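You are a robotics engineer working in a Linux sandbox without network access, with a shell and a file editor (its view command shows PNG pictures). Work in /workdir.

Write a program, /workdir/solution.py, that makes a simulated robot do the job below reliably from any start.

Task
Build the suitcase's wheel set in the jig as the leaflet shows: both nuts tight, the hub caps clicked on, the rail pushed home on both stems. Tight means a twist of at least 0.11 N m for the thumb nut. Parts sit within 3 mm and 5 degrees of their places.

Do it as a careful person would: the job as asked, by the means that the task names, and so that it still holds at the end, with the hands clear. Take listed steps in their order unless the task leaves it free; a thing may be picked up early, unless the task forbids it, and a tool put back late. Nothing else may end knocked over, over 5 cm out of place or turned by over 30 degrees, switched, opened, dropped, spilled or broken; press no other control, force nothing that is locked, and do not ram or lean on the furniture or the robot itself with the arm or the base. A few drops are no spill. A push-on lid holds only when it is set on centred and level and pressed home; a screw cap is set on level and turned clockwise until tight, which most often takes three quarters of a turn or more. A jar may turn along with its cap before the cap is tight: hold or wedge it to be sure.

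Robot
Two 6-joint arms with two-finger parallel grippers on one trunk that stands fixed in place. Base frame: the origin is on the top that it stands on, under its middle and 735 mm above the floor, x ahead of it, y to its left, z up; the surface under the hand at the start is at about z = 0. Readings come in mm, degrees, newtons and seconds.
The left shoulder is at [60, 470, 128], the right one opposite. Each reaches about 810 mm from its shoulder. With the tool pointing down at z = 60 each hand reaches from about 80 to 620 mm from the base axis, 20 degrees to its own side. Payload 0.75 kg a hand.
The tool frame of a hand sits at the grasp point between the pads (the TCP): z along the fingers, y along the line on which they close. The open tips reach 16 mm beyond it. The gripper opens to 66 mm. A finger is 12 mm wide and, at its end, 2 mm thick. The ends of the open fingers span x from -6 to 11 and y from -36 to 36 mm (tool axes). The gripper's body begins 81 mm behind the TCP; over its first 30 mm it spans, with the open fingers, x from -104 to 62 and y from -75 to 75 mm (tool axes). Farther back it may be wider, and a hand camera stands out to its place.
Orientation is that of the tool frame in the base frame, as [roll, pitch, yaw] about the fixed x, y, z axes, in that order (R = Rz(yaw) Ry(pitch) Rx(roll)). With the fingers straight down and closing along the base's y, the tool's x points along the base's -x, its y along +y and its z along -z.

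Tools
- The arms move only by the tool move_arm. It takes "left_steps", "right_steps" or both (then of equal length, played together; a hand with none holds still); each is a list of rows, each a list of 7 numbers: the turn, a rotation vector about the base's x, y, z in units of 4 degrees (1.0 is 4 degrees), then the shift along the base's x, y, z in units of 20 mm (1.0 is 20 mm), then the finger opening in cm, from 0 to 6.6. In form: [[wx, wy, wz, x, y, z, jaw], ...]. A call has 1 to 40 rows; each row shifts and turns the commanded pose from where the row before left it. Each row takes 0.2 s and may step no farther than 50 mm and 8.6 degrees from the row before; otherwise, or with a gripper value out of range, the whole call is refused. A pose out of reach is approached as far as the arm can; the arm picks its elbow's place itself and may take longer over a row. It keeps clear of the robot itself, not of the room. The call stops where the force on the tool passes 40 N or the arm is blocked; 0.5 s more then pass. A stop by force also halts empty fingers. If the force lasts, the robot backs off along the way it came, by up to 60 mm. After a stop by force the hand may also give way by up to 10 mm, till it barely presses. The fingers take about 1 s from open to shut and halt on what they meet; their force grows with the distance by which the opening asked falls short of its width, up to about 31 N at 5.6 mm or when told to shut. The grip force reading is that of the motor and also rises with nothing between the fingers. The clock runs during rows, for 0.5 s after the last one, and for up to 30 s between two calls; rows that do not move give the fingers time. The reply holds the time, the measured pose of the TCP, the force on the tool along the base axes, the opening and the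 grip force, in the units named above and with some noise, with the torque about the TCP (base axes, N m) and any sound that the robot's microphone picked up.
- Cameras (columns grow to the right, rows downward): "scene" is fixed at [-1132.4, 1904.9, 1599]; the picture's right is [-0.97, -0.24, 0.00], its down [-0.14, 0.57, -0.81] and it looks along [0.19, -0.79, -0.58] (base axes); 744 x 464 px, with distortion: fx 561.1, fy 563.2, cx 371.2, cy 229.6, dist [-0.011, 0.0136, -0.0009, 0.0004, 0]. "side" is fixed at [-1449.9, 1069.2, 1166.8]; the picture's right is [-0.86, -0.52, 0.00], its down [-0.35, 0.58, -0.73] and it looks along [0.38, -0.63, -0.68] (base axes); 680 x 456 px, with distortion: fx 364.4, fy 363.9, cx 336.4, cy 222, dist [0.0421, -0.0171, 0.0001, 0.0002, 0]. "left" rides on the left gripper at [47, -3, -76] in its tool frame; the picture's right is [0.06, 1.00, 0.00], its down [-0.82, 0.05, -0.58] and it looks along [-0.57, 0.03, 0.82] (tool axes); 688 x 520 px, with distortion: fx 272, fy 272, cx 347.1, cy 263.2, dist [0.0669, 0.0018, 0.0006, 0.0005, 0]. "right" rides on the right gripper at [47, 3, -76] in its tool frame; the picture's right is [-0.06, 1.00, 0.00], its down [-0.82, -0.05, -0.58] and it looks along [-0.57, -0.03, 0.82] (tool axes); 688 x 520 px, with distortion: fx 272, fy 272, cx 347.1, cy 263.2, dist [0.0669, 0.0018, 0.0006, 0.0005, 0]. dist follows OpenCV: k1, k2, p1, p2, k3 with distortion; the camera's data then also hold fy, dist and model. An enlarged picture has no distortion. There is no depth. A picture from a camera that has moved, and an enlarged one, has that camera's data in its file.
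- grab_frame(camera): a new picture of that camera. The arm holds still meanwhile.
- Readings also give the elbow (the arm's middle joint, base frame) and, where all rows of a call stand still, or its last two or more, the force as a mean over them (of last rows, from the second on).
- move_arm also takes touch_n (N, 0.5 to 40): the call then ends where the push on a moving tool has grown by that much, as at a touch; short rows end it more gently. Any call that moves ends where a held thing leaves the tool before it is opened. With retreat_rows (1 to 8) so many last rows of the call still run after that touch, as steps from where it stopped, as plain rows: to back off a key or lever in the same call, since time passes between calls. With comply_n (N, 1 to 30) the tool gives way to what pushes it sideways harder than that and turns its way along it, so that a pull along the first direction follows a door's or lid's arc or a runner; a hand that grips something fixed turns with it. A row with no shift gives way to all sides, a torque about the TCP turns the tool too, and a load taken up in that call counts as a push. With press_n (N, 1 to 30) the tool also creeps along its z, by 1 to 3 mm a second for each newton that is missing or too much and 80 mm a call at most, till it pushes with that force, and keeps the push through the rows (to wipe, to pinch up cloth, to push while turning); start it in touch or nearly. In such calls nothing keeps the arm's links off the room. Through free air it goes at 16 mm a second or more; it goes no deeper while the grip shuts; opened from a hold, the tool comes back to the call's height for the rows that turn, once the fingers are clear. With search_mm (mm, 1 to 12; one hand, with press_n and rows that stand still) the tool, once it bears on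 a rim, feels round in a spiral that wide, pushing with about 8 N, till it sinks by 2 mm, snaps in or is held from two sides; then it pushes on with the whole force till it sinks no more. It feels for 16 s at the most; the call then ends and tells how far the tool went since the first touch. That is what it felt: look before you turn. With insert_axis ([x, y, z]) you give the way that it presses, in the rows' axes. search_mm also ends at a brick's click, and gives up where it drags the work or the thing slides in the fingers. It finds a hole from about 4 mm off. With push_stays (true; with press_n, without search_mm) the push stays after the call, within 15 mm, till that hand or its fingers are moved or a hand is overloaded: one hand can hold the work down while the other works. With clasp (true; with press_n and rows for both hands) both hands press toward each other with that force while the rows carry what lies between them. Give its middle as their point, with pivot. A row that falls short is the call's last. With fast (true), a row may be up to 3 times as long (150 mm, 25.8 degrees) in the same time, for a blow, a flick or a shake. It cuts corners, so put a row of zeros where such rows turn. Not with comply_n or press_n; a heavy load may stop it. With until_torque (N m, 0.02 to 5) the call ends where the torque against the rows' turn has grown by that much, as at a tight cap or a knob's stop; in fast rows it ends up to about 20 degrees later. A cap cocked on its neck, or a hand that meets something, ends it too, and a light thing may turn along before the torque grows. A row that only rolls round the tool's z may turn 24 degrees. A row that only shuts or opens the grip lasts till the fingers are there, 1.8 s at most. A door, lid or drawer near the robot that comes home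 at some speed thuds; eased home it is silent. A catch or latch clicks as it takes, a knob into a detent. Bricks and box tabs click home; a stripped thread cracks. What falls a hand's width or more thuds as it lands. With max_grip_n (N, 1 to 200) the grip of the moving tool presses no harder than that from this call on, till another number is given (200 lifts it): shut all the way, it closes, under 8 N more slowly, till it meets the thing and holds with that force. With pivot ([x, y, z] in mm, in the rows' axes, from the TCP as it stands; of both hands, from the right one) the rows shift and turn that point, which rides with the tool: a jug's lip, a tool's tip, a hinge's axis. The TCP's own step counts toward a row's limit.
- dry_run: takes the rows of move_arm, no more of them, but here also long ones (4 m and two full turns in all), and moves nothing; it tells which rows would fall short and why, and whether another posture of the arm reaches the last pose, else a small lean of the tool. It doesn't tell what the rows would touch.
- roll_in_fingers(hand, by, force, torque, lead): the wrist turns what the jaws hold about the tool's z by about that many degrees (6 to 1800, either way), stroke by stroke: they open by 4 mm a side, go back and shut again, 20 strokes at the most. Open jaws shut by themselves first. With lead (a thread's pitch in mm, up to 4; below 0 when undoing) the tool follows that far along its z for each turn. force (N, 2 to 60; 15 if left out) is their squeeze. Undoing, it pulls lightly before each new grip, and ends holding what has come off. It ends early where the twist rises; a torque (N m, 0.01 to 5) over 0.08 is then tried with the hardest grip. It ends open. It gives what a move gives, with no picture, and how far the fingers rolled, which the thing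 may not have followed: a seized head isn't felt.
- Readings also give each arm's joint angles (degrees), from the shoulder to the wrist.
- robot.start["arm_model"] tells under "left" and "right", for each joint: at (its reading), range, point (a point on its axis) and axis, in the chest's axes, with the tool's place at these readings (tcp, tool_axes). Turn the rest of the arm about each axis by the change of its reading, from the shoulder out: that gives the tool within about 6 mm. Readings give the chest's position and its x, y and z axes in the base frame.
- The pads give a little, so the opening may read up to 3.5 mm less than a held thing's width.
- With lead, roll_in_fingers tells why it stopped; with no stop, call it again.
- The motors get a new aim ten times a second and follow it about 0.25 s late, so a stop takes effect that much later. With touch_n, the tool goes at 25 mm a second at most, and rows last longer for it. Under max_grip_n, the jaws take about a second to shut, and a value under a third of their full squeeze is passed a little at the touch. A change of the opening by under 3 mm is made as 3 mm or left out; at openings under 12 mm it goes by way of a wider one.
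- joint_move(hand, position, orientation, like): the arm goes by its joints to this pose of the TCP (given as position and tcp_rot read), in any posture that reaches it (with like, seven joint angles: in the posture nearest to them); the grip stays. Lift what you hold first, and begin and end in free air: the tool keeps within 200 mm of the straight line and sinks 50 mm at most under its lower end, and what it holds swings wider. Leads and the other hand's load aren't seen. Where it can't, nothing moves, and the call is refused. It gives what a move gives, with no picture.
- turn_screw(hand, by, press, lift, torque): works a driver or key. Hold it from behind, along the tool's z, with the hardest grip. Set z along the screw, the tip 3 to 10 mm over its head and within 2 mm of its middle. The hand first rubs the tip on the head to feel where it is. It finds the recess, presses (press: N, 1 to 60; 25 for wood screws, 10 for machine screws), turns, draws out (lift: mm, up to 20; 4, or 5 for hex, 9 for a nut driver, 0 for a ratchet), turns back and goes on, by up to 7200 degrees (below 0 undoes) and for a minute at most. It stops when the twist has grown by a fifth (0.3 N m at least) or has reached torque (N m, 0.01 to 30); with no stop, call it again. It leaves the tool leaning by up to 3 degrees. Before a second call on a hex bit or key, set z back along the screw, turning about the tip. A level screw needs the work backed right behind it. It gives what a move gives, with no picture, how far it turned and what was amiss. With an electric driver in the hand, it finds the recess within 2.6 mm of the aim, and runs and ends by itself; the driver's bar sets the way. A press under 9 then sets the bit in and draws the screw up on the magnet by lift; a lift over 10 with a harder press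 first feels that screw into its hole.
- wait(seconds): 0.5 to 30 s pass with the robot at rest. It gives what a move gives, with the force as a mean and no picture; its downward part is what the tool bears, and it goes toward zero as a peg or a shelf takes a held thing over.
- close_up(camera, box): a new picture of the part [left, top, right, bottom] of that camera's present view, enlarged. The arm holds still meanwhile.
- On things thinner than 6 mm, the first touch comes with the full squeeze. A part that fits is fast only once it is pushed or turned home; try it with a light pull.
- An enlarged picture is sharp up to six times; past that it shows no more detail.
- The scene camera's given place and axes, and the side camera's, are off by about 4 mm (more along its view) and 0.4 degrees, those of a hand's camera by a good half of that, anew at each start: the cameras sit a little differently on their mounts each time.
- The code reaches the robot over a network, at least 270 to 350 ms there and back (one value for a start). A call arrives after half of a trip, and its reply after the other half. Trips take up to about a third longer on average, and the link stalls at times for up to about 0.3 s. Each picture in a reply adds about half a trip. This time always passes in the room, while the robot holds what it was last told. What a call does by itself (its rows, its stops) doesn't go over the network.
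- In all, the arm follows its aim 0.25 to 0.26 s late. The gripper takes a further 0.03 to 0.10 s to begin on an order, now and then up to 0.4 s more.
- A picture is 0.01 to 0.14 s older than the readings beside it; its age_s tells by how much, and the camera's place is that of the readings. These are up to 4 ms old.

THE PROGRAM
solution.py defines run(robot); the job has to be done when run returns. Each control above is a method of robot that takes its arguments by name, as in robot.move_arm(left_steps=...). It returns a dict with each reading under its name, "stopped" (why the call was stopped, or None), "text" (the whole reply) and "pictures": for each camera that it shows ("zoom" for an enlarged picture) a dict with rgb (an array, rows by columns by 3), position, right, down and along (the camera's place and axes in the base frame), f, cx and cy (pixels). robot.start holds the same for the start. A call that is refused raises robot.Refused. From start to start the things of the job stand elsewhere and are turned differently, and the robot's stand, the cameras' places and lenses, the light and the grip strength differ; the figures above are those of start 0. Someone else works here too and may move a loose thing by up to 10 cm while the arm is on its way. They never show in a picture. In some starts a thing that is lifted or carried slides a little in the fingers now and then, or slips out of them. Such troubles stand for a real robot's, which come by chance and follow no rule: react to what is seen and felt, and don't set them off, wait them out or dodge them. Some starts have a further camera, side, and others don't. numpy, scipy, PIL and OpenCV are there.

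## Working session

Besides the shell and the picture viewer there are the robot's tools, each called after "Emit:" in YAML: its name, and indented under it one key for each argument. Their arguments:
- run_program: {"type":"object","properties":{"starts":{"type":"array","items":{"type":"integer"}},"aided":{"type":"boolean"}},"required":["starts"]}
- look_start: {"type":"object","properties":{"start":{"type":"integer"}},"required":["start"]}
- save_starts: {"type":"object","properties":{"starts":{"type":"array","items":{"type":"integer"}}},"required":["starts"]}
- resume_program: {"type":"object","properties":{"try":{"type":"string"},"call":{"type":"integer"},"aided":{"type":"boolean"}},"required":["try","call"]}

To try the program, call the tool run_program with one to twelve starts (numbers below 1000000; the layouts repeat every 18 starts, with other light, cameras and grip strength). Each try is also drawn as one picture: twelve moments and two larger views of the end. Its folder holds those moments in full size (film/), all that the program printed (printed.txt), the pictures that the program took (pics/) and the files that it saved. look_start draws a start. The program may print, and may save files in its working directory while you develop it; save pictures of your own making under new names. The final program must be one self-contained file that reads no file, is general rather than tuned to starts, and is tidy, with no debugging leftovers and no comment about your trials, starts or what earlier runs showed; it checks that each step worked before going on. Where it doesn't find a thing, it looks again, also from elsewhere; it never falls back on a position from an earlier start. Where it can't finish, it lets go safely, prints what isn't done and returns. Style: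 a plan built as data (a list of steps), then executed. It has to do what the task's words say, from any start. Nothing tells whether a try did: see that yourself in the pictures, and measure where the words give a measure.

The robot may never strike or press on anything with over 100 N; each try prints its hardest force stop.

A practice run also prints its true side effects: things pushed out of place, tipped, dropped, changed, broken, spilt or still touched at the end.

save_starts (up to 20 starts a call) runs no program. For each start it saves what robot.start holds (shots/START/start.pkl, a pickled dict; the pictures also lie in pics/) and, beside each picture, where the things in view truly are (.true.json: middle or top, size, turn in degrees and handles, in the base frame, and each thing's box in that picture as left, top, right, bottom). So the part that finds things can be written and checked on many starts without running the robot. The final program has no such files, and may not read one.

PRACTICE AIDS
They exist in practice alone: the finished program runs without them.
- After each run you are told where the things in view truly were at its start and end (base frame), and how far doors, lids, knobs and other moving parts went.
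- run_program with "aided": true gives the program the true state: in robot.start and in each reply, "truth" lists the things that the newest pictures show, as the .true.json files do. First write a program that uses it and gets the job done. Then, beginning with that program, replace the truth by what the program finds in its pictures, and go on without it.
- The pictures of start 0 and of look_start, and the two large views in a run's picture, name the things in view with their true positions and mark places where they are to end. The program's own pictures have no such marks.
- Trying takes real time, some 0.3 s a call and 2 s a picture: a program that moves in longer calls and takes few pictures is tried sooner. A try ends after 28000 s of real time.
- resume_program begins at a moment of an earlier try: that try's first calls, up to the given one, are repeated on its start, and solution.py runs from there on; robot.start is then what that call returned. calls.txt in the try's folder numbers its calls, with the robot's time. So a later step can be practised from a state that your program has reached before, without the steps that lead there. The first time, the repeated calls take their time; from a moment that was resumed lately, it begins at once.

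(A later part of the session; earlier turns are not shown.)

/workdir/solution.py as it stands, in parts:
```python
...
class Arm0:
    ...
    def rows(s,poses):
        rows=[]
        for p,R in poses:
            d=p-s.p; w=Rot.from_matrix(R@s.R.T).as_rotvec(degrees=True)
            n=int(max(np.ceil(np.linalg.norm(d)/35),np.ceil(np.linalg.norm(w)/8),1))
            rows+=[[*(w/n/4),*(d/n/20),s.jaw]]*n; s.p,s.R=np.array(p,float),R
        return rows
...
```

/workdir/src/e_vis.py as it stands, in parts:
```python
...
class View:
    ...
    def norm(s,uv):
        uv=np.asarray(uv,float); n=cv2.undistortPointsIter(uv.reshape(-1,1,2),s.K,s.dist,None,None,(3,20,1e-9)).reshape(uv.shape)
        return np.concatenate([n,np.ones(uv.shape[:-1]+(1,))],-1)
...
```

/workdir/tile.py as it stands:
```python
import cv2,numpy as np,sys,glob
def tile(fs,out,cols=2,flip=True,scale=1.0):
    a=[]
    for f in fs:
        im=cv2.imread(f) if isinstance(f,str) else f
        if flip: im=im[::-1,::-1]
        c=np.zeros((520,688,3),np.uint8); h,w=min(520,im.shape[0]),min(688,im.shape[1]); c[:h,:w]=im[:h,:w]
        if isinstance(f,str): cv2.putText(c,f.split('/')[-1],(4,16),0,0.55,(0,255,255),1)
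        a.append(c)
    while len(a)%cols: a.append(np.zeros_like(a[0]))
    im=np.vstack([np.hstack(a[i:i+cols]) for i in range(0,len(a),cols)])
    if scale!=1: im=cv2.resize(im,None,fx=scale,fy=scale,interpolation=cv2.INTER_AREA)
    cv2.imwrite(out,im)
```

```bash
cd /workdir; cat > lay.py <<'E'
import json,glob,numpy as np,cv2
def things(s):
    T={}
    for f in glob.glob(f'shots/{s}/pics/*.true.json'):
        d=json.load(open(f)); x=d if isinstance(d,list) else d.get('things',d)
        for t in x:
            if 'centre' in t: T[(t['name'],*t['centre'][:2])]=t
    return list(T.values())
if __name__=='__main__':
  ims=[]
  COL={'wheel axle':(200,200,200),'wheel bearing':(0,0,255),'suitcase wheel':(0,0,0),'castor leg':(255,0,0),'wheel washer':(255,255,255),'castor rail':(40,40,40),'thumb nut':(0,200,255),'hub cap':(160,0,0)}
  for s in range(18):
    sc=0.4; im=np.full((330,380,3),(110,150,110),np.uint8)
    px=lambda x,y:(int((330-y)*sc),int((750-x)*sc))
    for sy in (470,-470): cv2.circle(im,px(60,sy),int(590*sc),(0,255,255),1)
    T=things(s); n={}
    for t in T:
        c=t['centre']; col=COL.get(t['name'],(200,0,200)); n[t['name']]=n.get(t['name'],0)+1
        if abs(t['size'][0]-t['size'][1])<2: cv2.circle(im,px(*c[:2]),int(t['size'][0]/2*sc),col,-1)
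        else:
            a=np.radians(t['yaw']); u=np.array([np.cos(a),np.sin(a)]); v=np.array([-u[1],u[0]])
            P=[px(*(np.array(c[:2])+i*u*t['size'][0]/2+j*v*t['size'][1]/2)) for i,j in((1,1),(1,-1),(-1,-1),(-1,1))]
            cv2.fillPoly(im,[np.array(P)],col) if t['name'] in COL else cv2.polylines(im,[np.array(P)],True,col)
    cv2.putText(im,f'{s} n={sum(v for k,v in n.items() if k in COL)}',(4,16),0,0.5,(255,255,255)); im[:,-1]=0; im[-1]=0; ims.append(im)
    print(s,[k for k in n if k not in COL])
  cv2.imwrite('v/a.png',np.vstack([np.hstack(ims[i:i+5]+[ims[0]*0]*(5-len(ims[i:i+5]))) for i in range(0,18,5)]))
E
python lay.py | cut -c1-200
```

```text
0 []
1 []
2 []
3 []
4 []
5 []
6 []
7 []
8 []
9 []
10 []
11 []
12 []
13 ['fan stand']
14 []
15 []
16 []
17 []
```

View /workdir/v/a.png

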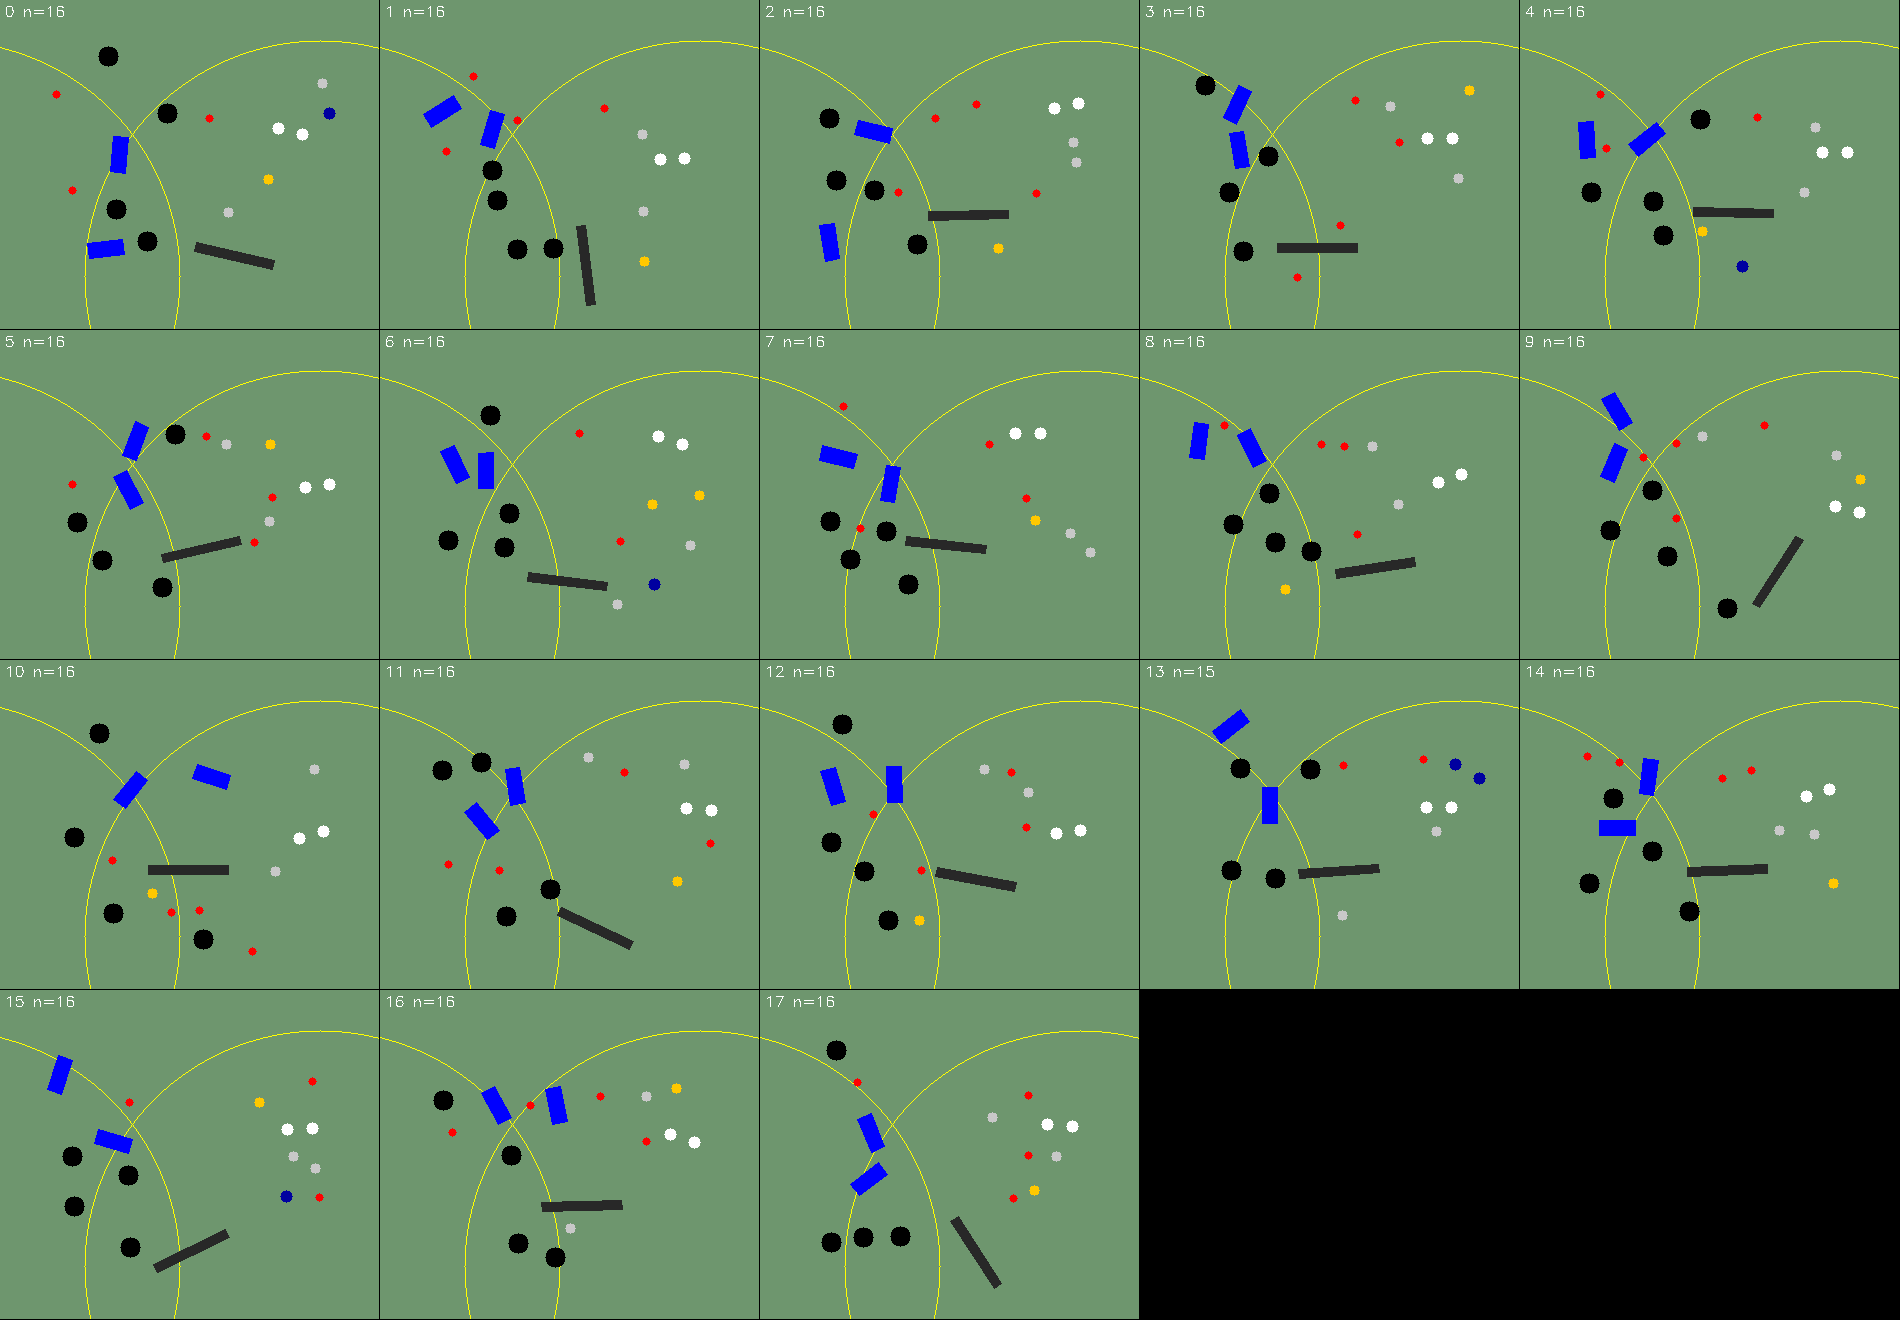

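```bash
cd /workdir; python - <<'E'
import pickle,numpy as np
s=pickle.load(open('shots/0/start.pkl','rb'))
print([ (j['range']) for j in s['arm_model']['right']['joints']] if 'joints' in s['arm_model']['right'] else s['arm_model']['right'])
L=pickle.load(open('runs/007_start0/log.pkl','rb'))
print(L[0]['r']['text']); print(L[1]['pic'].keys())
import glob,re,collections
C=collections.Counter()
for f in glob.glob('runs/*/log.pkl'):
    for e in pickle.load(open(f,'rb')):
        t=e['r'].get('text','')
        for l in t.split('\n'):
            if not re.match(r'(t|left_|right_|chest)',l): C[re.sub(r'[-\d.]+','#',l)[:260]]+=1
for k,v in C.most_common(14): print(v,k)
E
python -c "
from tile import tile
import cv2
a=[cv2.resize(cv2.imread(f'shots/{s}/pics/000_scene.png')[60:320,20:364],None,fx=2,fy=2,interpolation=cv2.INTER_CUBIC) for s in (3,9)]
tile(a+['shots/9/pics/000_left.png','shots/3/pics/000_left.png'],'v/a.png',2,False,0.9)"
```

```text
{'at': [36.06, -10.54, 0.0, 79.0, -0.07, 112.12, 35.94], 'range': [[-175.0, 175.0], [-104.0, 70.0], [0.0, 0.0], [2.0, 178.0], [-175.0, 175.0], [-105.0, 126.0], [-175.0, 175.0]], 'point': [[60.0, -470.0, -48.0], [60.0, -470.0, 0.0], [60.0, -470.0, 0.0], [63.0, -467.8, 305.9], [213.4, -358.3, 379.3], [288.5, -303.6, 416.0], [287.8, -304.3, 311.3]], 'axis': [[0.0, 0.0, 1.0], [-0.5887, 0.8084, 0.0], [0.0, 0.0, 0.0], [-0.5887, 0.8084, 0.0], [0.7519, 0.5476, 0.3672], [-0.5883, 0.8086, -0.0011], [-0.0076, -0.0069, -0.9999]], 'slides': [False, False, False, False, False, False, False], 'tcp': [287.1, -304.9, 216.3], 'tool_axes': [[-1.0, -0.0009, 0.0068], [-0.0009, 1.0, -0.0068], [-0.0068, -0.0068, -1.0]]}
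t: 1.9
left_position: [395.9, 469.9, 204.2]
left_tcp_rot: [179.8, -0.5, -180.0]
left_contact_force: [0.0, 0.9, 1.3]
left_wrist_torque: [-0.04, 0.08, 0.02]
left_finger_gap: 66.1
left_finger_force: 0.1
left_joint angles: [0.1, -3.9, 0.0, 99.1, -0.2, 85.4, 0.1]
left_elbow: [98.9, 470.2, 430.9]
right_position: [329.1, -192.6, 228.3]
right_tcp_rot: [-179.8, -0.1, 179.8]
right_contact_force: [-2.5, -3.4, -0.3]
right_wrist_torque: [-0.09, 0.12, 0.01]
right_finger_gap: 66.1
right_finger_force: 0.1
right_joint angles: [45.9, 5.4, 0.0, 83.3, -0.1, 91.5, 46.1]
right_elbow: [121.0, -407.1, 421.1]
right joints allow a turn about the tool's z of: [120.0, -220.0]
chest position: [0.1, 0.0, 127.9]
chest axes: [[1.0, 0.0, 0.0], [0.0, 1.0, 0.0], [0.0, 0.0, 1.0]]
dict_keys(['position', 'right', 'down', 'along', 'f', 'cx', 'cy', 'fy', 'dist', 'model', 'age_s', 'rgb'])
494 right joints allow a turn about the tool's z of: [#, #]
76 left joints allow a turn about the tool's z of: [#, #]
39 stops so far: #, the hardest at # N
14 right hand out of reach, approached as far as the arm can: row # (row #: the arm would meet the other arm; short by # mm and # degrees)
3 stopped in row # (right hand): the force on the tool passed its limit at # N (the readings are from after the stop); the commanded pose is now the measured one
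1 left hand out of reach, approached as far as the arm can: row # (row #: the arm is stretched; short by # mm and # degrees)
```

View /workdir/v/a.png

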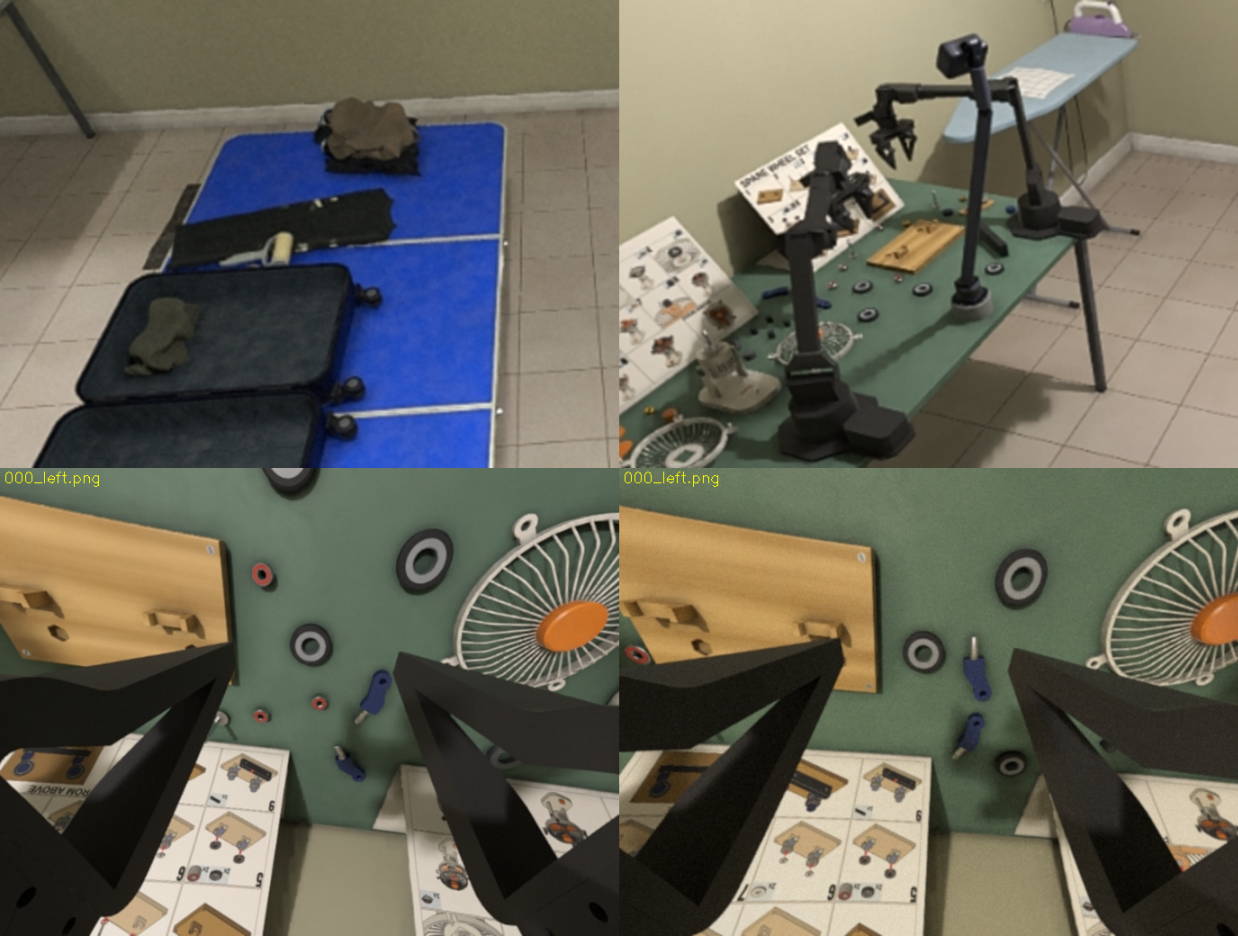

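```bash
mkdir -p /workdir/m /workdir/x; cd /workdir; cat > m/a_kin.py <<'E'
"""Build the suitcase's wheel set in its jig.

Both hands first survey the table and calibrate themselves on the round parts that they see.
The left hand ferries what the right one cannot reach; the right hand does the building.
Lengths are in mm and angles in degrees, in the base frame.
"""
from dataclasses import dataclass

import cv2
import numpy as np
from scipy import ndimage
from scipy.optimize import least_squares
from scipy.spatial.transform import Rotation

# ---------------------------------------------------------------- kinematics
# A pose is [x, y, z, yaw, lean about x, lean about y] of the TCP; without lean the tool points down.

SHOULDERS = {"left": np.array([60.0, 470.0, 128.0]), "right": np.array([60.0, -470.0, 128.0])}
UPPER_ARM, FOREARM, HAND, ELBOW_OFFSET = 305.9, 300.0, 199.75, 11.235
JOINT_LIMITS = np.array([[-170, -100, 6, -170, 8, -168], [170, 67, 172, 170, 122, 168]])
DOWN = np.diag([-1.0, 1.0, -1.0])


def about(axis, angle):
    """Rotation matrices about the axis 1 (y) or 2 (z)."""
    c, s = np.cos(np.radians(angle)), np.sin(np.radians(angle))
    i, j = (axis + 1) % 3, (axis + 2) % 3
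    matrix = np.zeros(np.shape(angle) + (3, 3))
    matrix[..., axis, axis], matrix[..., i, i], matrix[..., j, j] = 1, c, c
    matrix[..., i, j], matrix[..., j, i] = -s, s
    return matrix


def rotation(vector):
    return Rotation.from_rotvec(vector, degrees=True).as_matrix()


def unit(angle):
    """Level unit vectors at these headings."""
    a = np.radians(angle)
    return np.stack([np.cos(a), np.sin(a), np.zeros_like(a)], -1)


def heading(vector):
    return np.degrees(np.arctan2(vector[1], vector[0]))


def wrap(angle, period=360):
    return (angle + period / 2) % period - period / 2


def apart(a, b):
    """Level distance between points."""
    return np.linalg.norm(np.asarray(a)[..., :2] - np.asarray(b)[..., :2], axis=-1)


def make_pose(point, yaw=0.0, lean=(0.0, 0.0)):
    return np.array([*point, yaw, *lean], float)


def at_height(pose, z):
    return np.array([*pose[:2], z, *pose[3:]], float)


def axes_of(pose):
    return rotation([pose[4], pose[5], 0]) @ about(2, pose[3]) @ DOWN


def pose_of(point, axes, near_yaw):
    normal = np.cross([0, 0, -1], axes[:, 2])
    lean = normal / max(np.linalg.norm(normal), 1e-9) * np.degrees(np.arccos(np.clip(-axes[2, 2], -1, 1)))
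    yaw = heading((rotation(-lean) @ axes @ DOWN)[:, 0])
    return make_pose(point, near_yaw + wrap(yaw - near_yaw), lean[:2])


def forward(side, joints):
    """The TCP's place and axes for one set of joint angles, or for many."""
    q = np.moveaxis(joints, -1, 0)
    waist = about(2, q[0])
    forearm = waist @ about(1, q[1] + q[2])
    axes = forearm @ about(2, q[3]) @ about(1, q[4]) @ about(2, q[5])
    elbow = SHOULDERS[side] + UPPER_ARM * (waist @ about(1, q[1] + ELBOW_OFFSET))[..., 2]
    return elbow + FOREARM * forearm[..., 2] + HAND * axes[..., 2], axes


def inverse(side, point, axes):
    """Joint angles with the elbow up; out of reach, the arm is stretched toward the point."""
    wrist = point - HAND * axes[:, 2] - SHOULDERS[side]
    span = min(np.linalg.norm(wrist), UPPER_ARM + FOREARM - 0.01)
    slope = np.degrees(np.arctan2(np.hypot(*wrist[:2]), wrist[2]))
    upper = np.degrees(np.arccos((UPPER_ARM**2 + span**2 - FOREARM**2) / (2 * UPPER_ARM * span)))
    lower = np.degrees(np.arccos((FOREARM**2 + span**2 - UPPER_ARM**2) / (2 * FOREARM * span)))
    waist, shoulder = heading(wrist), slope - upper - ELBOW_OFFSET
    m = (about(2, waist) @ about(1, slope + lower)).T @ axes
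    return np.array([waist, shoulder, slope + lower - shoulder, heading(m[:, 2]),
                     np.degrees(np.arccos(np.clip(m[2, 2], -1, 1))), heading([-m[2, 0], m[2, 1]])])


E
cat > m/c_arm.py <<'E'
# ---------------------------------------------------------------- the arms

CAMERA_PLACES = {"left": np.array([47.0, -2.8, -75.8]), "right": np.array([47.0, 2.8, -75.8])}
CAMERA_AXES = {side: Rotation.from_euler("xyz", [-35.1, 0, turn], degrees=True).as_matrix()
               for side, turn in (("left", 86.56), ("right", 93.44))}
FULL_OPENING = 66.0


class Arm:
    """One soft arm, driven in true poses.

    A joint truly stands at its reading plus a constant offset, and trails its command by a lag
    that depends on the way it last turned. Every command is sent ahead by that lag.
    """

    def __init__(self, robot, side):
        self.robot, self.side = robot, side
        self.errors = np.zeros(11)  # six joint offsets, then the camera's shift and tilt on its mount
        self.skew = (np.zeros(3), np.eye(3))  # how the pictures' data differ from the readings
        self.lags = {1: np.array([0.15, -0.1, 0.05, 0.2, 0.2, 0.2]),
                     -1: np.array([-0.15, -2.0, -0.8, -0.2, -0.2, -0.2])}
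        self.ways = np.zeros(6)
        self.opening = FULL_OPENING
        self.read(robot.start)
        self.command = self.joints.copy()

    def read(self, reply):
        self.reply = reply
        axes = Rotation.from_euler("xyz", reply[self.side + "_tcp_rot"], degrees=True).as_matrix()
        self.reading = (np.array(reply[self.side + "_position"], float), axes)
        self.joints = inverse(self.side, *self.reading)
        self.gap = reply[self.side + "_finger_gap"]

    @property
    def pose(self):
        q = self.joints + self.errors[:6]
        return pose_of(*forward(self.side, q), q[0] - q[5])

    def joints_for(self, pose):
        return inverse(self.side, pose[:3], axes_of(pose)) - self.errors[:6]

    def reaches(self, pose, elbow=24):
        q = self.joints_for(pose)
        within = np.all(q > JOINT_LIMITS[0]) and np.all(q < JOINT_LIMITS[1])
        return bool(within and q[2] > elbow and abs(q[0] - pose[3]) < JOINT_LIMITS[1, 5])

    def bearing_to(self, point):
        return heading(np.asarray(point)[:2] - SHOULDERS[self.side][:2])

    def lag(self, joints, ways):
        """The lag of joints that turn these ways; lifting, the shoulder's grows with the reach."""
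        lag = np.where(ways > 0, self.lags[1], self.lags[-1])
        if ways[1] < 0:
            lag[1] *= self.leverage(joints)
        return lag

    @staticmethod
    def leverage(joints):
        reach = UPPER_ARM * np.sin(np.radians(joints[1] + ELBOW_OFFSET)) + FOREARM * np.sin(np.radians(joints[1] + joints[2]))
        return 0.45 + 0.55 * reach / 450

    def send(self, commands, **options):
        """Play joint commands as rows, one or more for each."""
        rows, (point, axes) = [], forward(self.side, self.command)
        for command in commands:
            new_point, new_axes = forward(self.side, command)
            shift = new_point - point
            turn = Rotation.from_matrix(new_axes @ axes.T).as_rotvec(degrees=True)
            n = int(max(np.linalg.norm(shift) / 49, np.linalg.norm(turn) / 8.5)) + 1
            rows += [[*(turn / n / 4).tolist(), *(shift / n / 20).tolist(), self.opening / 10]] * n
            point, axes = new_point, new_axes
        for first in range(0, len(rows), 40):
            self.read(self.robot.move_arm(**{self.side + "_steps": rows[first:first + 40]}, **options))
            if self.reply["stopped"] or "out of reach" in self.reply["text"]:
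                self.command, self.ways = self.joints.copy(), np.zeros(6)
                return False
        self.command = commands[-1].copy()
        return True

    def move(self, *poses, step=35.0, rest=0):
        """Follow straight lines through free air; False if the move was cut short."""
        path = [self.pose]
        for pose in poses:
            change = pose - path[-1]
            n = int(max(np.linalg.norm(change[:3]) / step, np.linalg.norm(change[3:]) / 8)) + 1
            path += [path[-1] + change * k / n for k in range(1, n + 1)]
        path.insert(-1, 0.25 * path[-2] + 0.75 * path[-1])
        start, expected, commands = self.joints, self.joints.copy(), [self.command]
        drift = np.clip(self.command - self.joints - self.lag(self.joints, self.ways), -0.3, 0.3)
        for pose in path[1:]:
            goal = self.joints_for(pose)
            turning = abs(goal - expected) > 0.04
            ways = np.where(turning, np.sign(goal - expected), self.ways)
            drift[(ways != self.ways) | (abs(goal - start) > 3)] = 0
            if np.any((ways != self.ways)[1:3]):
                commands.append(np.where(ways != self.ways, expected + 0.8 * self.lag(goal, ways), commands[-1]))
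            commands.append(np.where(turning, goal + self.lag(goal, ways) + drift, commands[-1]))
            expected, self.ways = np.where(turning, goal, expected), ways
        return self.send(commands[1:] + commands[-1:] * rest)

    def settle(self, pose, within=0.5, tries=5):
        """Bring the TCP to a pose that is close by, and return the level error that is left."""
        for _ in range(tries):
            error = self.pose - pose
            if np.hypot(*error[:2]) < within and abs(error[2]) < 2 * within and max(abs(error[3:])) < 1:
                break
            self.move(pose, step=12)
        return apart(self.pose, pose)

    def restart(self, pose):
        """Go to a nearby pose by an absolute command, after a call that left the command unknown."""
        goal = self.joints_for(pose)
        self.ways = np.where(goal > self.joints, 1, -1)
        self.command = goal + self.lag(goal, self.ways)
        point, axes = forward(self.side, self.command)
        self.read(self.robot.joint_move(
            hand=self.side, position=point.tolist(), like=list(self.reply[self.side + "_joint angles"]),
            orientation=Rotation.from_matrix(axes).as_euler("xyz", degrees=True).tolist()))

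    def grip(self, opening, **options):
        self.opening = min(opening, FULL_OPENING)
        self.send([self.command] * 2, **options)
        return self.gap

E
cat > x/s1.py <<'E'
import pickle
SV={'right':[(110,-240,230,20,0,0),(230,-390,230,-20,0,0),(370,-430,230,10,0,0),(490,-420,230,-15,0,0),(470,-200,230,25,0,0),(350,-150,230,0,0,0),(220,-110,230,30,0,0),(140,-120,200,60,0,0),
  (260,-120,150,90,15,0),(380,-130,150,120,-10,-15),(420,-240,140,60,0,-20),(400,-340,150,-60,-20,0),(300,-330,160,-100,0,15),(260,-240,140,-30,20,20),(330,-220,260,0,-20,-20),(330,-60,130,10,10,-15),
  (400,-110,120,0,0,0),(400,-280,120,0,0,0),(250,-20,110,60,0,0),(450,-400,110,0,0,0)],
 'left':[(160,150,230,-30,0,0),(290,150,230,0,0,0),(420,150,230,10,0,0),(500,150,230,-25,-10,-15),(440,40,200,-60,-15,-10),(330,20,150,-110,-15,0),(240,0,150,-60,0,15),(260,60,140,30,15,0),(350,80,150,10,0,-20),(200,40,130,-10,-15,-10),
  (300,40,110,-40,0,0),(400,100,120,-40,0,0)]}
def run(robot):
    log=[]; A={s:Arm(robot,s) for s in SV}
    def note(a,tag,goal,pic=None):
        log.append(dict(side=a.side,tag=tag,goal=goal,cmd=a.command.copy(),ways=a.ways.copy(),q=a.joints.copy(),reading=a.reading,pose=a.pose,pic=pic,text=a.reply['text']))
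        if 'reach' in a.reply['text'] or a.reply['stopped']: print(a.side,goal,[l for l in a.reply['text'].split('\n') if 'reach' in l or 'stopp' in l])
    try:
        L,R=A['left'],A['right']
        L.restart(at_height(L.pose,300)); L.move(make_pose((280,380,300)))
        R.restart(R.pose+[0,0,-10,0,0,0])
        for a in (R,L):
            for p in SV[a.side]:
                p=np.array(p,float)
                if not a.reaches(p): print('no reach',p,a.joints_for(p).round()); continue
                a.move(p); f=robot.grab_frame(camera=a.side); note(a,'pic',p,f['pictures'][a.side])
                if p[2]<=120:
                    for dz in (-25,-12,-8):
                        p=p+[0,0,dz,0,0,0]; a.move(p,step=12); note(a,'down',p)
                        for k in range(3): a.move(p,step=12); note(a,f'fine{k}',p)
                    a.move(at_height(p,130)); note(a,'up',at_height(p,130))
            a.move(make_pose((250,-400,250)) if a is R else make_pose((280,380,300)))
        print(list(f.keys()))
    finally:
        pickle.dump(log,open('log.pkl','wb'))
E
cat m/a_kin.py m/c_arm.py x/s1.py > solution.py; python -c "
exec(open('solution.py').read())
import pickle
class R: start=pickle.load(open('shots/0/start.pkl','rb'))
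for s in SV:
    a=Arm(R,s); print(a.pose.round(1),a.joints.round(1))
    for p in SV[s]:
        if not a.reaches(np.array(p,float)): print(p,a.joints_for(np.array(p,float)).round())
    print(np.round(R.start['pictures'][s]['position']-a.reading[0]-a.reading[1]@CAMERA_PLACES[s],2), (np.column_stack([R.start['pictures'][s][k] for k in('right','down','along')])-a.reading[1]@CAMERA_AXES[s]).round(3).ravel())
"
```

```text
[ 2.870e+02 -3.050e+02  3.443e+02  1.000e-01 -4.000e-01  4.000e-01] [ 3.610e+01 -1.060e+01  7.900e+01 -1.000e-01  1.121e+02  3.590e+01]
[-0.82 -0.15 -1.  ] [-0.    -0.     0.    -0.     0.001 -0.002 -0.002  0.     0.   ]
[ 3.959e+02  4.696e+02  2.042e+02 -0.000e+00  1.000e-01  6.000e-01] [-0.1 -3.9 99.1  0.1 85.4 -0.1]
[-0.2   0.33  0.22] [-0.001 -0.001  0.001  0.     0.003 -0.001 -0.003  0.001  0.   ]
```

Emit:
run_program:
  starts: [0,21,42,64,85,105]

```text
start 0: the program ran to its end; ended at 218 s after 147 calls; force stops 0; side effects: none; picture: runs/010_start0/film.png
truly, at the start (base frame, mm): wheel axle middle [218.0, -242.0, 31.0], turned -92.0 degrees; wheel bearing middle [515.0, 189.0, 7.0], turned -99.0 degrees; suitcase wheel middle [609.0, 58.0, 6.0], turned 13.0 degrees; wheel bearing middle [273.0, 148.0, 7.0], turned -6.0 degrees; suitcase wheel middle [147.0, -38.0, 6.0], turned -86.0 degrees; castor leg middle [363.0, 32.0, 7.0], turned -95.0 degrees; wheel washer middle [428.0, -366.0, 20.0], turned -103.0 degrees; wheel axle middle [541.0, -476.0, 31.0], turned 143.0 degrees; wheel bearing middle [455.0, -194.0, 7.0], turned 115.0 degrees; suitcase wheel middle [227.0, 38.0, 6.0], turned 140.0 degrees; suitcase wheel middle [467.0, -89.0, 6.0], turned -60.0 degrees; castor leg middle [127.0, 65.0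, 7.0], turned 6.0 degrees; wheel washer middle [414.0, -426.0, 20.0], turned -103.0 degrees; castor rail middle [110.0, -256.0, 22.0], turned 77.0 degrees; thumb nut middle [302.0, -342.0, 5.0], turned 116.0 degrees; hub cap middle [467.0, -493.0, 6.0], turned 48.0 degrees
truly, at the end (base frame, mm): wheel axle middle [218.0, -242.0, 31.0], turned -92.0 degrees; wheel bearing middle [515.0, 189.0, 7.0], turned -99.0 degrees; suitcase wheel middle [609.0, 58.0, 6.0], turned 13.0 degrees; suitcase wheel middle [147.0, -38.0, 6.0], turned -86.0 degrees; castor leg middle [363.0, 32.0, 7.0], turned -95.0 degrees; wheel washer middle [428.0, -366.0, 20.0], turned -103.0 degrees; wheel axle middle [541.0, -476.0, 31.0], turned 143.0 degrees; suitcase wheel middle [227.0, 38.0, 6.0], turned 140.0 degrees; wheel bearing middle [459.0, 11.0, 7.0], turned -26.0 degrees; suitcase wheel middle [467.0, -89.0, 6.0], turned -60.0 degrees; castor leg middle [127.0, 65.0, 7.0], turned 6.0 degrees; wheel washer middle [414.0, -426.0, 20.0], turned -103.0 degrees; castor rail middle [110.0, -256.0, 22.0], turned 77.0 degrees; thumb nut middle [302.0, -342.0, 5.0], turned 116.0 degrees; hub cap middle [467.0, -493.0, 6.0], turned 48.0 degrees; thumb nut middle [464.0, -250.0, 5.0], turned 112.0 degrees
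['stopped', 'text', 'taken', 'pictures']

start 21: the program ran to its end; ended at 223 s after 147 calls; force stops 0; side effects: none; picture: runs/010_start21/film.png
truly, at the start (base frame, mm): wheel axle middle [485.0, -297.0, 31.0], turned 120.0 degrees; wheel bearing middle [57.0, -63.0, 7.0], turned 64.0 degrees; suitcase wheel middle [358.0, 8.0, 6.0], turned -4.0 degrees; wheel bearing middle [498.0, -209.0, 7.0], turned -138.0 degrees; suitcase wheel middle [536.0, 167.0, 6.0], turned 93.0 degrees; castor leg middle [375.0, 81.0, 7.0], turned -80.0 degrees; wheel washer middle [405.0, -389.0, 20.0], turned -90.0 degrees; wheel axle middle [304.0, -465.0, 31.0], turned 78.0 degrees; suitcase wheel middle [268.0, 106.0, 6.0], turned 145.0 degrees; wheel bearing middle [394.0, -319.0, 7.0], turned -46.0 degrees; suitcase wheel middle [122.0, 72.0, 6.0], turned -100.0 degrees; castor leg middle [488.0, 86.0, 7.0], turned 65.0 degrees; wheel washer middle [405.0, -451.0, 20.0], turned -90.0 degrees; castor rail middle [130.0, -114.0, 22.0], turned 90.0 degrees; thumb nut middle [523.0, -494.0, 5.0], turned 64.0 degrees; hub cap middle [228.0, -410.0, 6.0], turned 86.0 degrees
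truly, at the end (base frame, mm): wheel axle middle [485.0, -297.0, 31.0], turned 120.0 degrees; wheel bearing middle [57.0, -63.0, 7.0], turned 64.0 degrees; suitcase wheel middle [358.0, 8.0, 6.0], turned -4.0 degrees; wheel bearing middle [498.0, -209.0, 7.0], turned -138.0 degrees; suitcase wheel middle [536.0, 167.0, 6.0], turned 93.0 degrees; castor leg middle [375.0, 81.0, 7.0], turned -80.0 degrees; wheel washer middle [405.0, -389.0, 20.0], turned -90.0 degrees; wheel axle middle [304.0, -465.0, 31.0], turned 78.0 degrees; wheel bearing middle [187.0, -170.0, 7.0], turned -170.0 degrees; suitcase wheel middle [268.0, 106.0, 6.0], turned 145.0 degrees; wheel bearing middle [394.0, -319.0, 7.0], turned -46.0 degrees; suitcase wheel middle [122.0, 72.0, 6.0], turned -100.0 degrees; castor leg middle [488.0, 86.0, 7.0], turned 65.0 degrees; wheel washer middle [405.0, -451.0, 20.0], turned -90.0 degrees; castor rail middle [130.0, -114.0, 22.0], turned 90.0 degrees; thumb nut middle [523.0, -494.0, 5.0], turned 64.0 degrees
['stopped', 'text', 'taken', 'pictures']

start 42: the program ran to its end; ended at 217 s after 147 calls; force stops 0; side effects: none; picture: runs/010_start42/film.png
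truly, at the start (base frame, mm): wheel axle middle [63.0, -264.0, 31.0], turned -180.0 degrees; wheel bearing middle [448.0, -79.0, 7.0], turned 153.0 degrees; suitcase wheel middle [291.0, 7.0, 6.0], turned -15.0 degrees; wheel bearing middle [221.0, -271.0, 7.0], turned -72.0 degrees; suitcase wheel middle [207.0, 20.0, 6.0], turned -116.0 degrees; castor leg middle [398.0, 65.0, 7.0], turned -89.0 degrees; wheel washer middle [483.0, -366.0, 20.0], turned -108.0 degrees; wheel axle middle [212.0, -445.0, 31.0], turned -12.0 degrees; wheel bearing middle [287.0, 76.0, 7.0], turned -85.0 degrees; suitcase wheel middle [536.0, 55.0, 6.0], turned 179.0 degrees; wheel bearing middle [492.0, -169.0, 7.0], turned 152.0 degrees; suitcase wheel middle [224.0, 158.0, 6.0], turned 161.0 degrees; castor leg middle [414.0, 142.0, 7.0], turned -65.0 degrees; wheel washer middle [464.0, -425.0, 20.0], turned -108.0 degrees; castor rail middle [121.0, -139.0, 22.0], turned -97.0 degrees; thumb nut middle [337.0, -469.0, 5.0], turned -87.0 degrees
truly, at the end (base frame, mm): wheel axle middle [63.0, -264.0, 31.0], turned -180.0 degrees; wheel bearing middle [448.0, -79.0, 7.0], turned 153.0 degrees; suitcase wheel middle [291.0, 7.0, 6.0], turned -15.0 degrees; wheel bearing middle [221.0, -271.0, 7.0], turned -72.0 degrees; suitcase wheel middle [207.0, 20.0, 6.0], turned -116.0 degrees; castor leg middle [398.0, 65.0, 7.0], turned -89.0 degrees; wheel washer middle [483.0, -366.0, 20.0], turned -108.0 degrees; wheel axle middle [212.0, -445.0, 31.0], turned -12.0 degrees; wheel bearing middle [287.0, 76.0, 7.0], turned -85.0 degrees; suitcase wheel middle [536.0, 55.0, 6.0], turned 179.0 degrees; wheel bearing middle [492.0, -169.0, 7.0], turned 152.0 degrees; suitcase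 wheel middle [224.0, 158.0, 6.0], turned 161.0 degrees; castor leg middle [414.0, 142.0, 7.0], turned -65.0 degrees; wheel washer middle [464.0, -425.0, 20.0], turned -108.0 degrees; castor rail middle [121.0, -139.0, 22.0], turned -97.0 degrees; thumb nut middle [337.0, -469.0, 5.0], turned -87.0 degrees
['stopped', 'text', 'taken', 'pictures']

start 64: the program ran to its end; ended at 220 s after 147 calls; force stops 0; side effects: none; picture: runs/010_start64/film.png
truly, at the start (base frame, mm): wheel axle middle [222.0, -358.0, 31.0], turned -36.0 degrees; suitcase wheel middle [51.0, -179.0, 6.0], turned 111.0 degrees; suitcase wheel middle [567.0, 81.0, 6.0], turned -108.0 degrees; castor leg middle [458.0, -199.0, 7.0], turned -19.0 degrees; wheel washer middle [304.0, -419.0, 20.0], turned -74.0 degrees; wheel axle middle [476.0, -455.0, 31.0], turned 164.0 degrees; suitcase wheel middle [116.0, 46.0, 6.0], turned 100.0 degrees; wheel bearing middle [21.0, -302.0, 7.0], turned -58.0 degrees; suitcase wheel middle [306.0, 143.0, 6.0], turned 179.0 degrees; castor leg middle [425.0, 3.0, 7.0], turned -129.0 degrees; wheel washer middle [321.0, -479.0, 20.0], turned -74.0 degrees; castor rail middle [225.0, -142.0, 22.0], turned -90.0 degrees; thumb nut middle [167.0, -51.0, 5.0], turned 29.0 degrees; hub cap middle [541.0, -488.0, 6.0], turned -94.0 degrees; thumb nut middle [415.0, -379.0, 5.0], turned -81.0 degrees; hub cap middle [187.0, -488.0, 6.0], turned 167.0 degrees
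truly, at the end (base frame, mm): wheel axle middle [222.0, -358.0, 31.0], turned -36.0 degrees; suitcase wheel middle [51.0, -179.0, 6.0], turned 111.0 degrees; suitcase wheel middle [567.0, 81.0, 6.0], turned -108.0 degrees; castor leg middle [458.0, -199.0, 7.0], turned -19.0 degrees; wheel washer middle [304.0, -419.0, 20.0], turned -74.0 degrees; wheel axle middle [476.0, -455.0, 31.0], turned 164.0 degrees; suitcase wheel middle [116.0, 46.0, 6.0], turned 100.0 degrees; wheel bearing middle [21.0, -302.0, 7.0], turned -58.0 degrees; suitcase wheel middle [306.0, 143.0, 6.0], turned 179.0 degrees; castor leg middle [425.0, 3.0, 7.0], turned -129.0 degrees; wheel washer middle [321.0, -479.0, 20.0], turned -74.0 degrees; castor rail middle [225.0, -142.0, 22.0], turned -90.0 degrees; thumb nut middle [167.0, -51.0, 5.0], turned 29.0 degrees; hub cap middle [541.0, -488.0, 6.0], turned -94.0 degrees; thumb nut middle [415.0, -379.0, 5.0], turned -81.0 degrees; hub cap middle [187.0, -488.0, 6.0], turned 167.0 degrees
['stopped', 'text', 'taken', 'pictures']

start 85: the program ran to its end; ended at 222 s after 147 calls; force stops 0; side effects: none; picture: runs/010_start85/film.png
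truly, at the start (base frame, mm): wheel axle middle [321.0, -410.0, 31.0], turned -94.0 degrees; suitcase wheel middle [225.0, 101.0, 6.0], turned 15.0 degrees; suitcase wheel middle [205.0, -9.0, 6.0], turned 106.0 degrees; castor leg middle [386.0, 6.0, 7.0], turned -90.0 degrees; wheel washer middle [382.0, -386.0, 20.0], turned -91.0 degrees; wheel axle middle [112.0, -176.0, 31.0], turned -12.0 degrees; wheel bearing middle [501.0, -378.0, 7.0], turned 32.0 degrees; suitcase wheel middle [480.0, 80.0, 6.0], turned 47.0 degrees; wheel bearing middle [291.0, -17.0, 7.0], turned 56.0 degrees; suitcase wheel middle [476.0, -97.0, 6.0], turned 152.0 degrees; castor leg middle [584.0, 103.0, 7.0], turned 38.0 degrees; wheel washer middle [381.0, -448.0, 20.0], turned -91.0 degrees; castor rail middle [222.0, -167.0, 22.0], turned -86.0 degrees; thumb nut middle [124.0, -238.0, 5.0], turned 14.0 degrees; hub cap middle [454.0, -518.0, 6.0], turned -155.0 degrees; thumb nut middle [215.0, -427.0, 5.0], turned 143.0 degrees
truly, at the end (base frame, mm): wheel axle middle [321.0, -410.0, 31.0], turned -94.0 degrees; suitcase wheel middle [225.0, 101.0, 6.0], turned 15.0 degrees; suitcase wheel middle [205.0, -9.0, 6.0], turned 106.0 degrees; castor leg middle [386.0, 6.0, 7.0], turned -90.0 degrees; wheel washer middle [382.0, -386.0, 20.0], turned -91.0 degrees; wheel axle middle [112.0, -176.0, 31.0], turned -12.0 degrees; wheel bearing middle [501.0, -378.0, 7.0], turned 32.0 degrees; suitcase wheel middle [480.0, 80.0, 6.0], turned 47.0 degrees; wheel bearing middle [291.0, -17.0, 7.0], turned 56.0 degrees; suitcase wheel middle [476.0, -97.0, 6.0], turned 152.0 degrees; castor leg middle [584.0, 103.0, 7.0], turned 38.0 degrees; wheel washer middle [381.0, -448.0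, 20.0], turned -91.0 degrees; castor rail middle [222.0, -167.0, 22.0], turned -86.0 degrees; thumb nut middle [124.0, -238.0, 5.0], turned 14.0 degrees; hub cap middle [454.0, -518.0, 6.0], turned -155.0 degrees; thumb nut middle [215.0, -427.0, 5.0], turned 143.0 degrees
['stopped', 'text', 'taken', 'pictures']

start 105: the program ran to its end; ended at 233 s after 147 calls; force stops 0; side effects: none; picture: runs/010_start105/film.png
truly, at the start (base frame, mm): wheel axle middle [333.0, -404.0, 31.0], turned 25.0 degrees; wheel bearing middle [458.0, -180.0, 7.0], turned -74.0 degrees; suitcase wheel middle [286.0, 8.0, 6.0], turned 162.0 degrees; suitcase wheel middle [210.0, 143.0, 6.0], turned 23.0 degrees; castor leg middle [371.0, 47.0, 7.0], turned 163.0 degrees; wheel washer middle [401.0, -389.0, 20.0], turned -87.0 degrees; wheel axle middle [304.0, -459.0, 31.0], turned 169.0 degrees; wheel bearing middle [231.0, -468.0, 7.0], turned -13.0 degrees; suitcase wheel middle [107.0, 3.0, 6.0], turned 165.0 degrees; wheel bearing middle [522.0, -452.0, 7.0], turned 102.0 degrees; suitcase wheel middle [334.0, 149.0, 6.0], turned -68.0 degrees; castor leg middle [538.0, 179.0, 7.0], turned -108.0 degrees; wheel washer middle [404.0, -450.0, 20.0], turned -87.0 degrees; castor rail middle [98.0, -148.0, 22.0], turned 116.0 degrees; thumb nut middle [469.0, -319.0, 5.0], turned 135.0 degrees; hub cap middle [235.0, -387.0, 6.0], turned -46.0 degrees
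truly, at the end (base frame, mm): wheel axle middle [333.0, -404.0, 31.0], turned 25.0 degrees; wheel bearing middle [458.0, -180.0, 7.0], turned -74.0 degrees; suitcase wheel middle [286.0, 8.0, 6.0], turned 162.0 degrees; wheel bearing middle [468.0, 6.0, 7.0], turned -23.0 degrees; suitcase wheel middle [210.0, 143.0, 6.0], turned 23.0 degrees; castor leg middle [371.0, 47.0, 7.0], turned 163.0 degrees; wheel washer middle [401.0, -389.0, 20.0], turned -87.0 degrees; wheel axle middle [304.0, -459.0, 31.0], turned 169.0 degrees; wheel bearing middle [231.0, -468.0, 7.0], turned -13.0 degrees; suitcase wheel middle [107.0, 3.0, 6.0], turned 165.0 degrees; wheel bearing middle [522.0, -452.0, 7.0], turned 102.0 degrees; suitcase wheel middle [334.0, 149.0, 6.0], turned -68.0 degrees; castor leg middle [538.0, 179.0, 7.0], turned -108.0 degrees; wheel washer middle [404.0, -450.0, 20.0], turned -87.0 degrees; castor rail middle [98.0, -148.0, 22.0], turned 116.0 degrees; thumb nut middle [469.0, -319.0, 5.0], turned 135.0 degrees
['stopped', 'text', 'taken', 'pictures']
```

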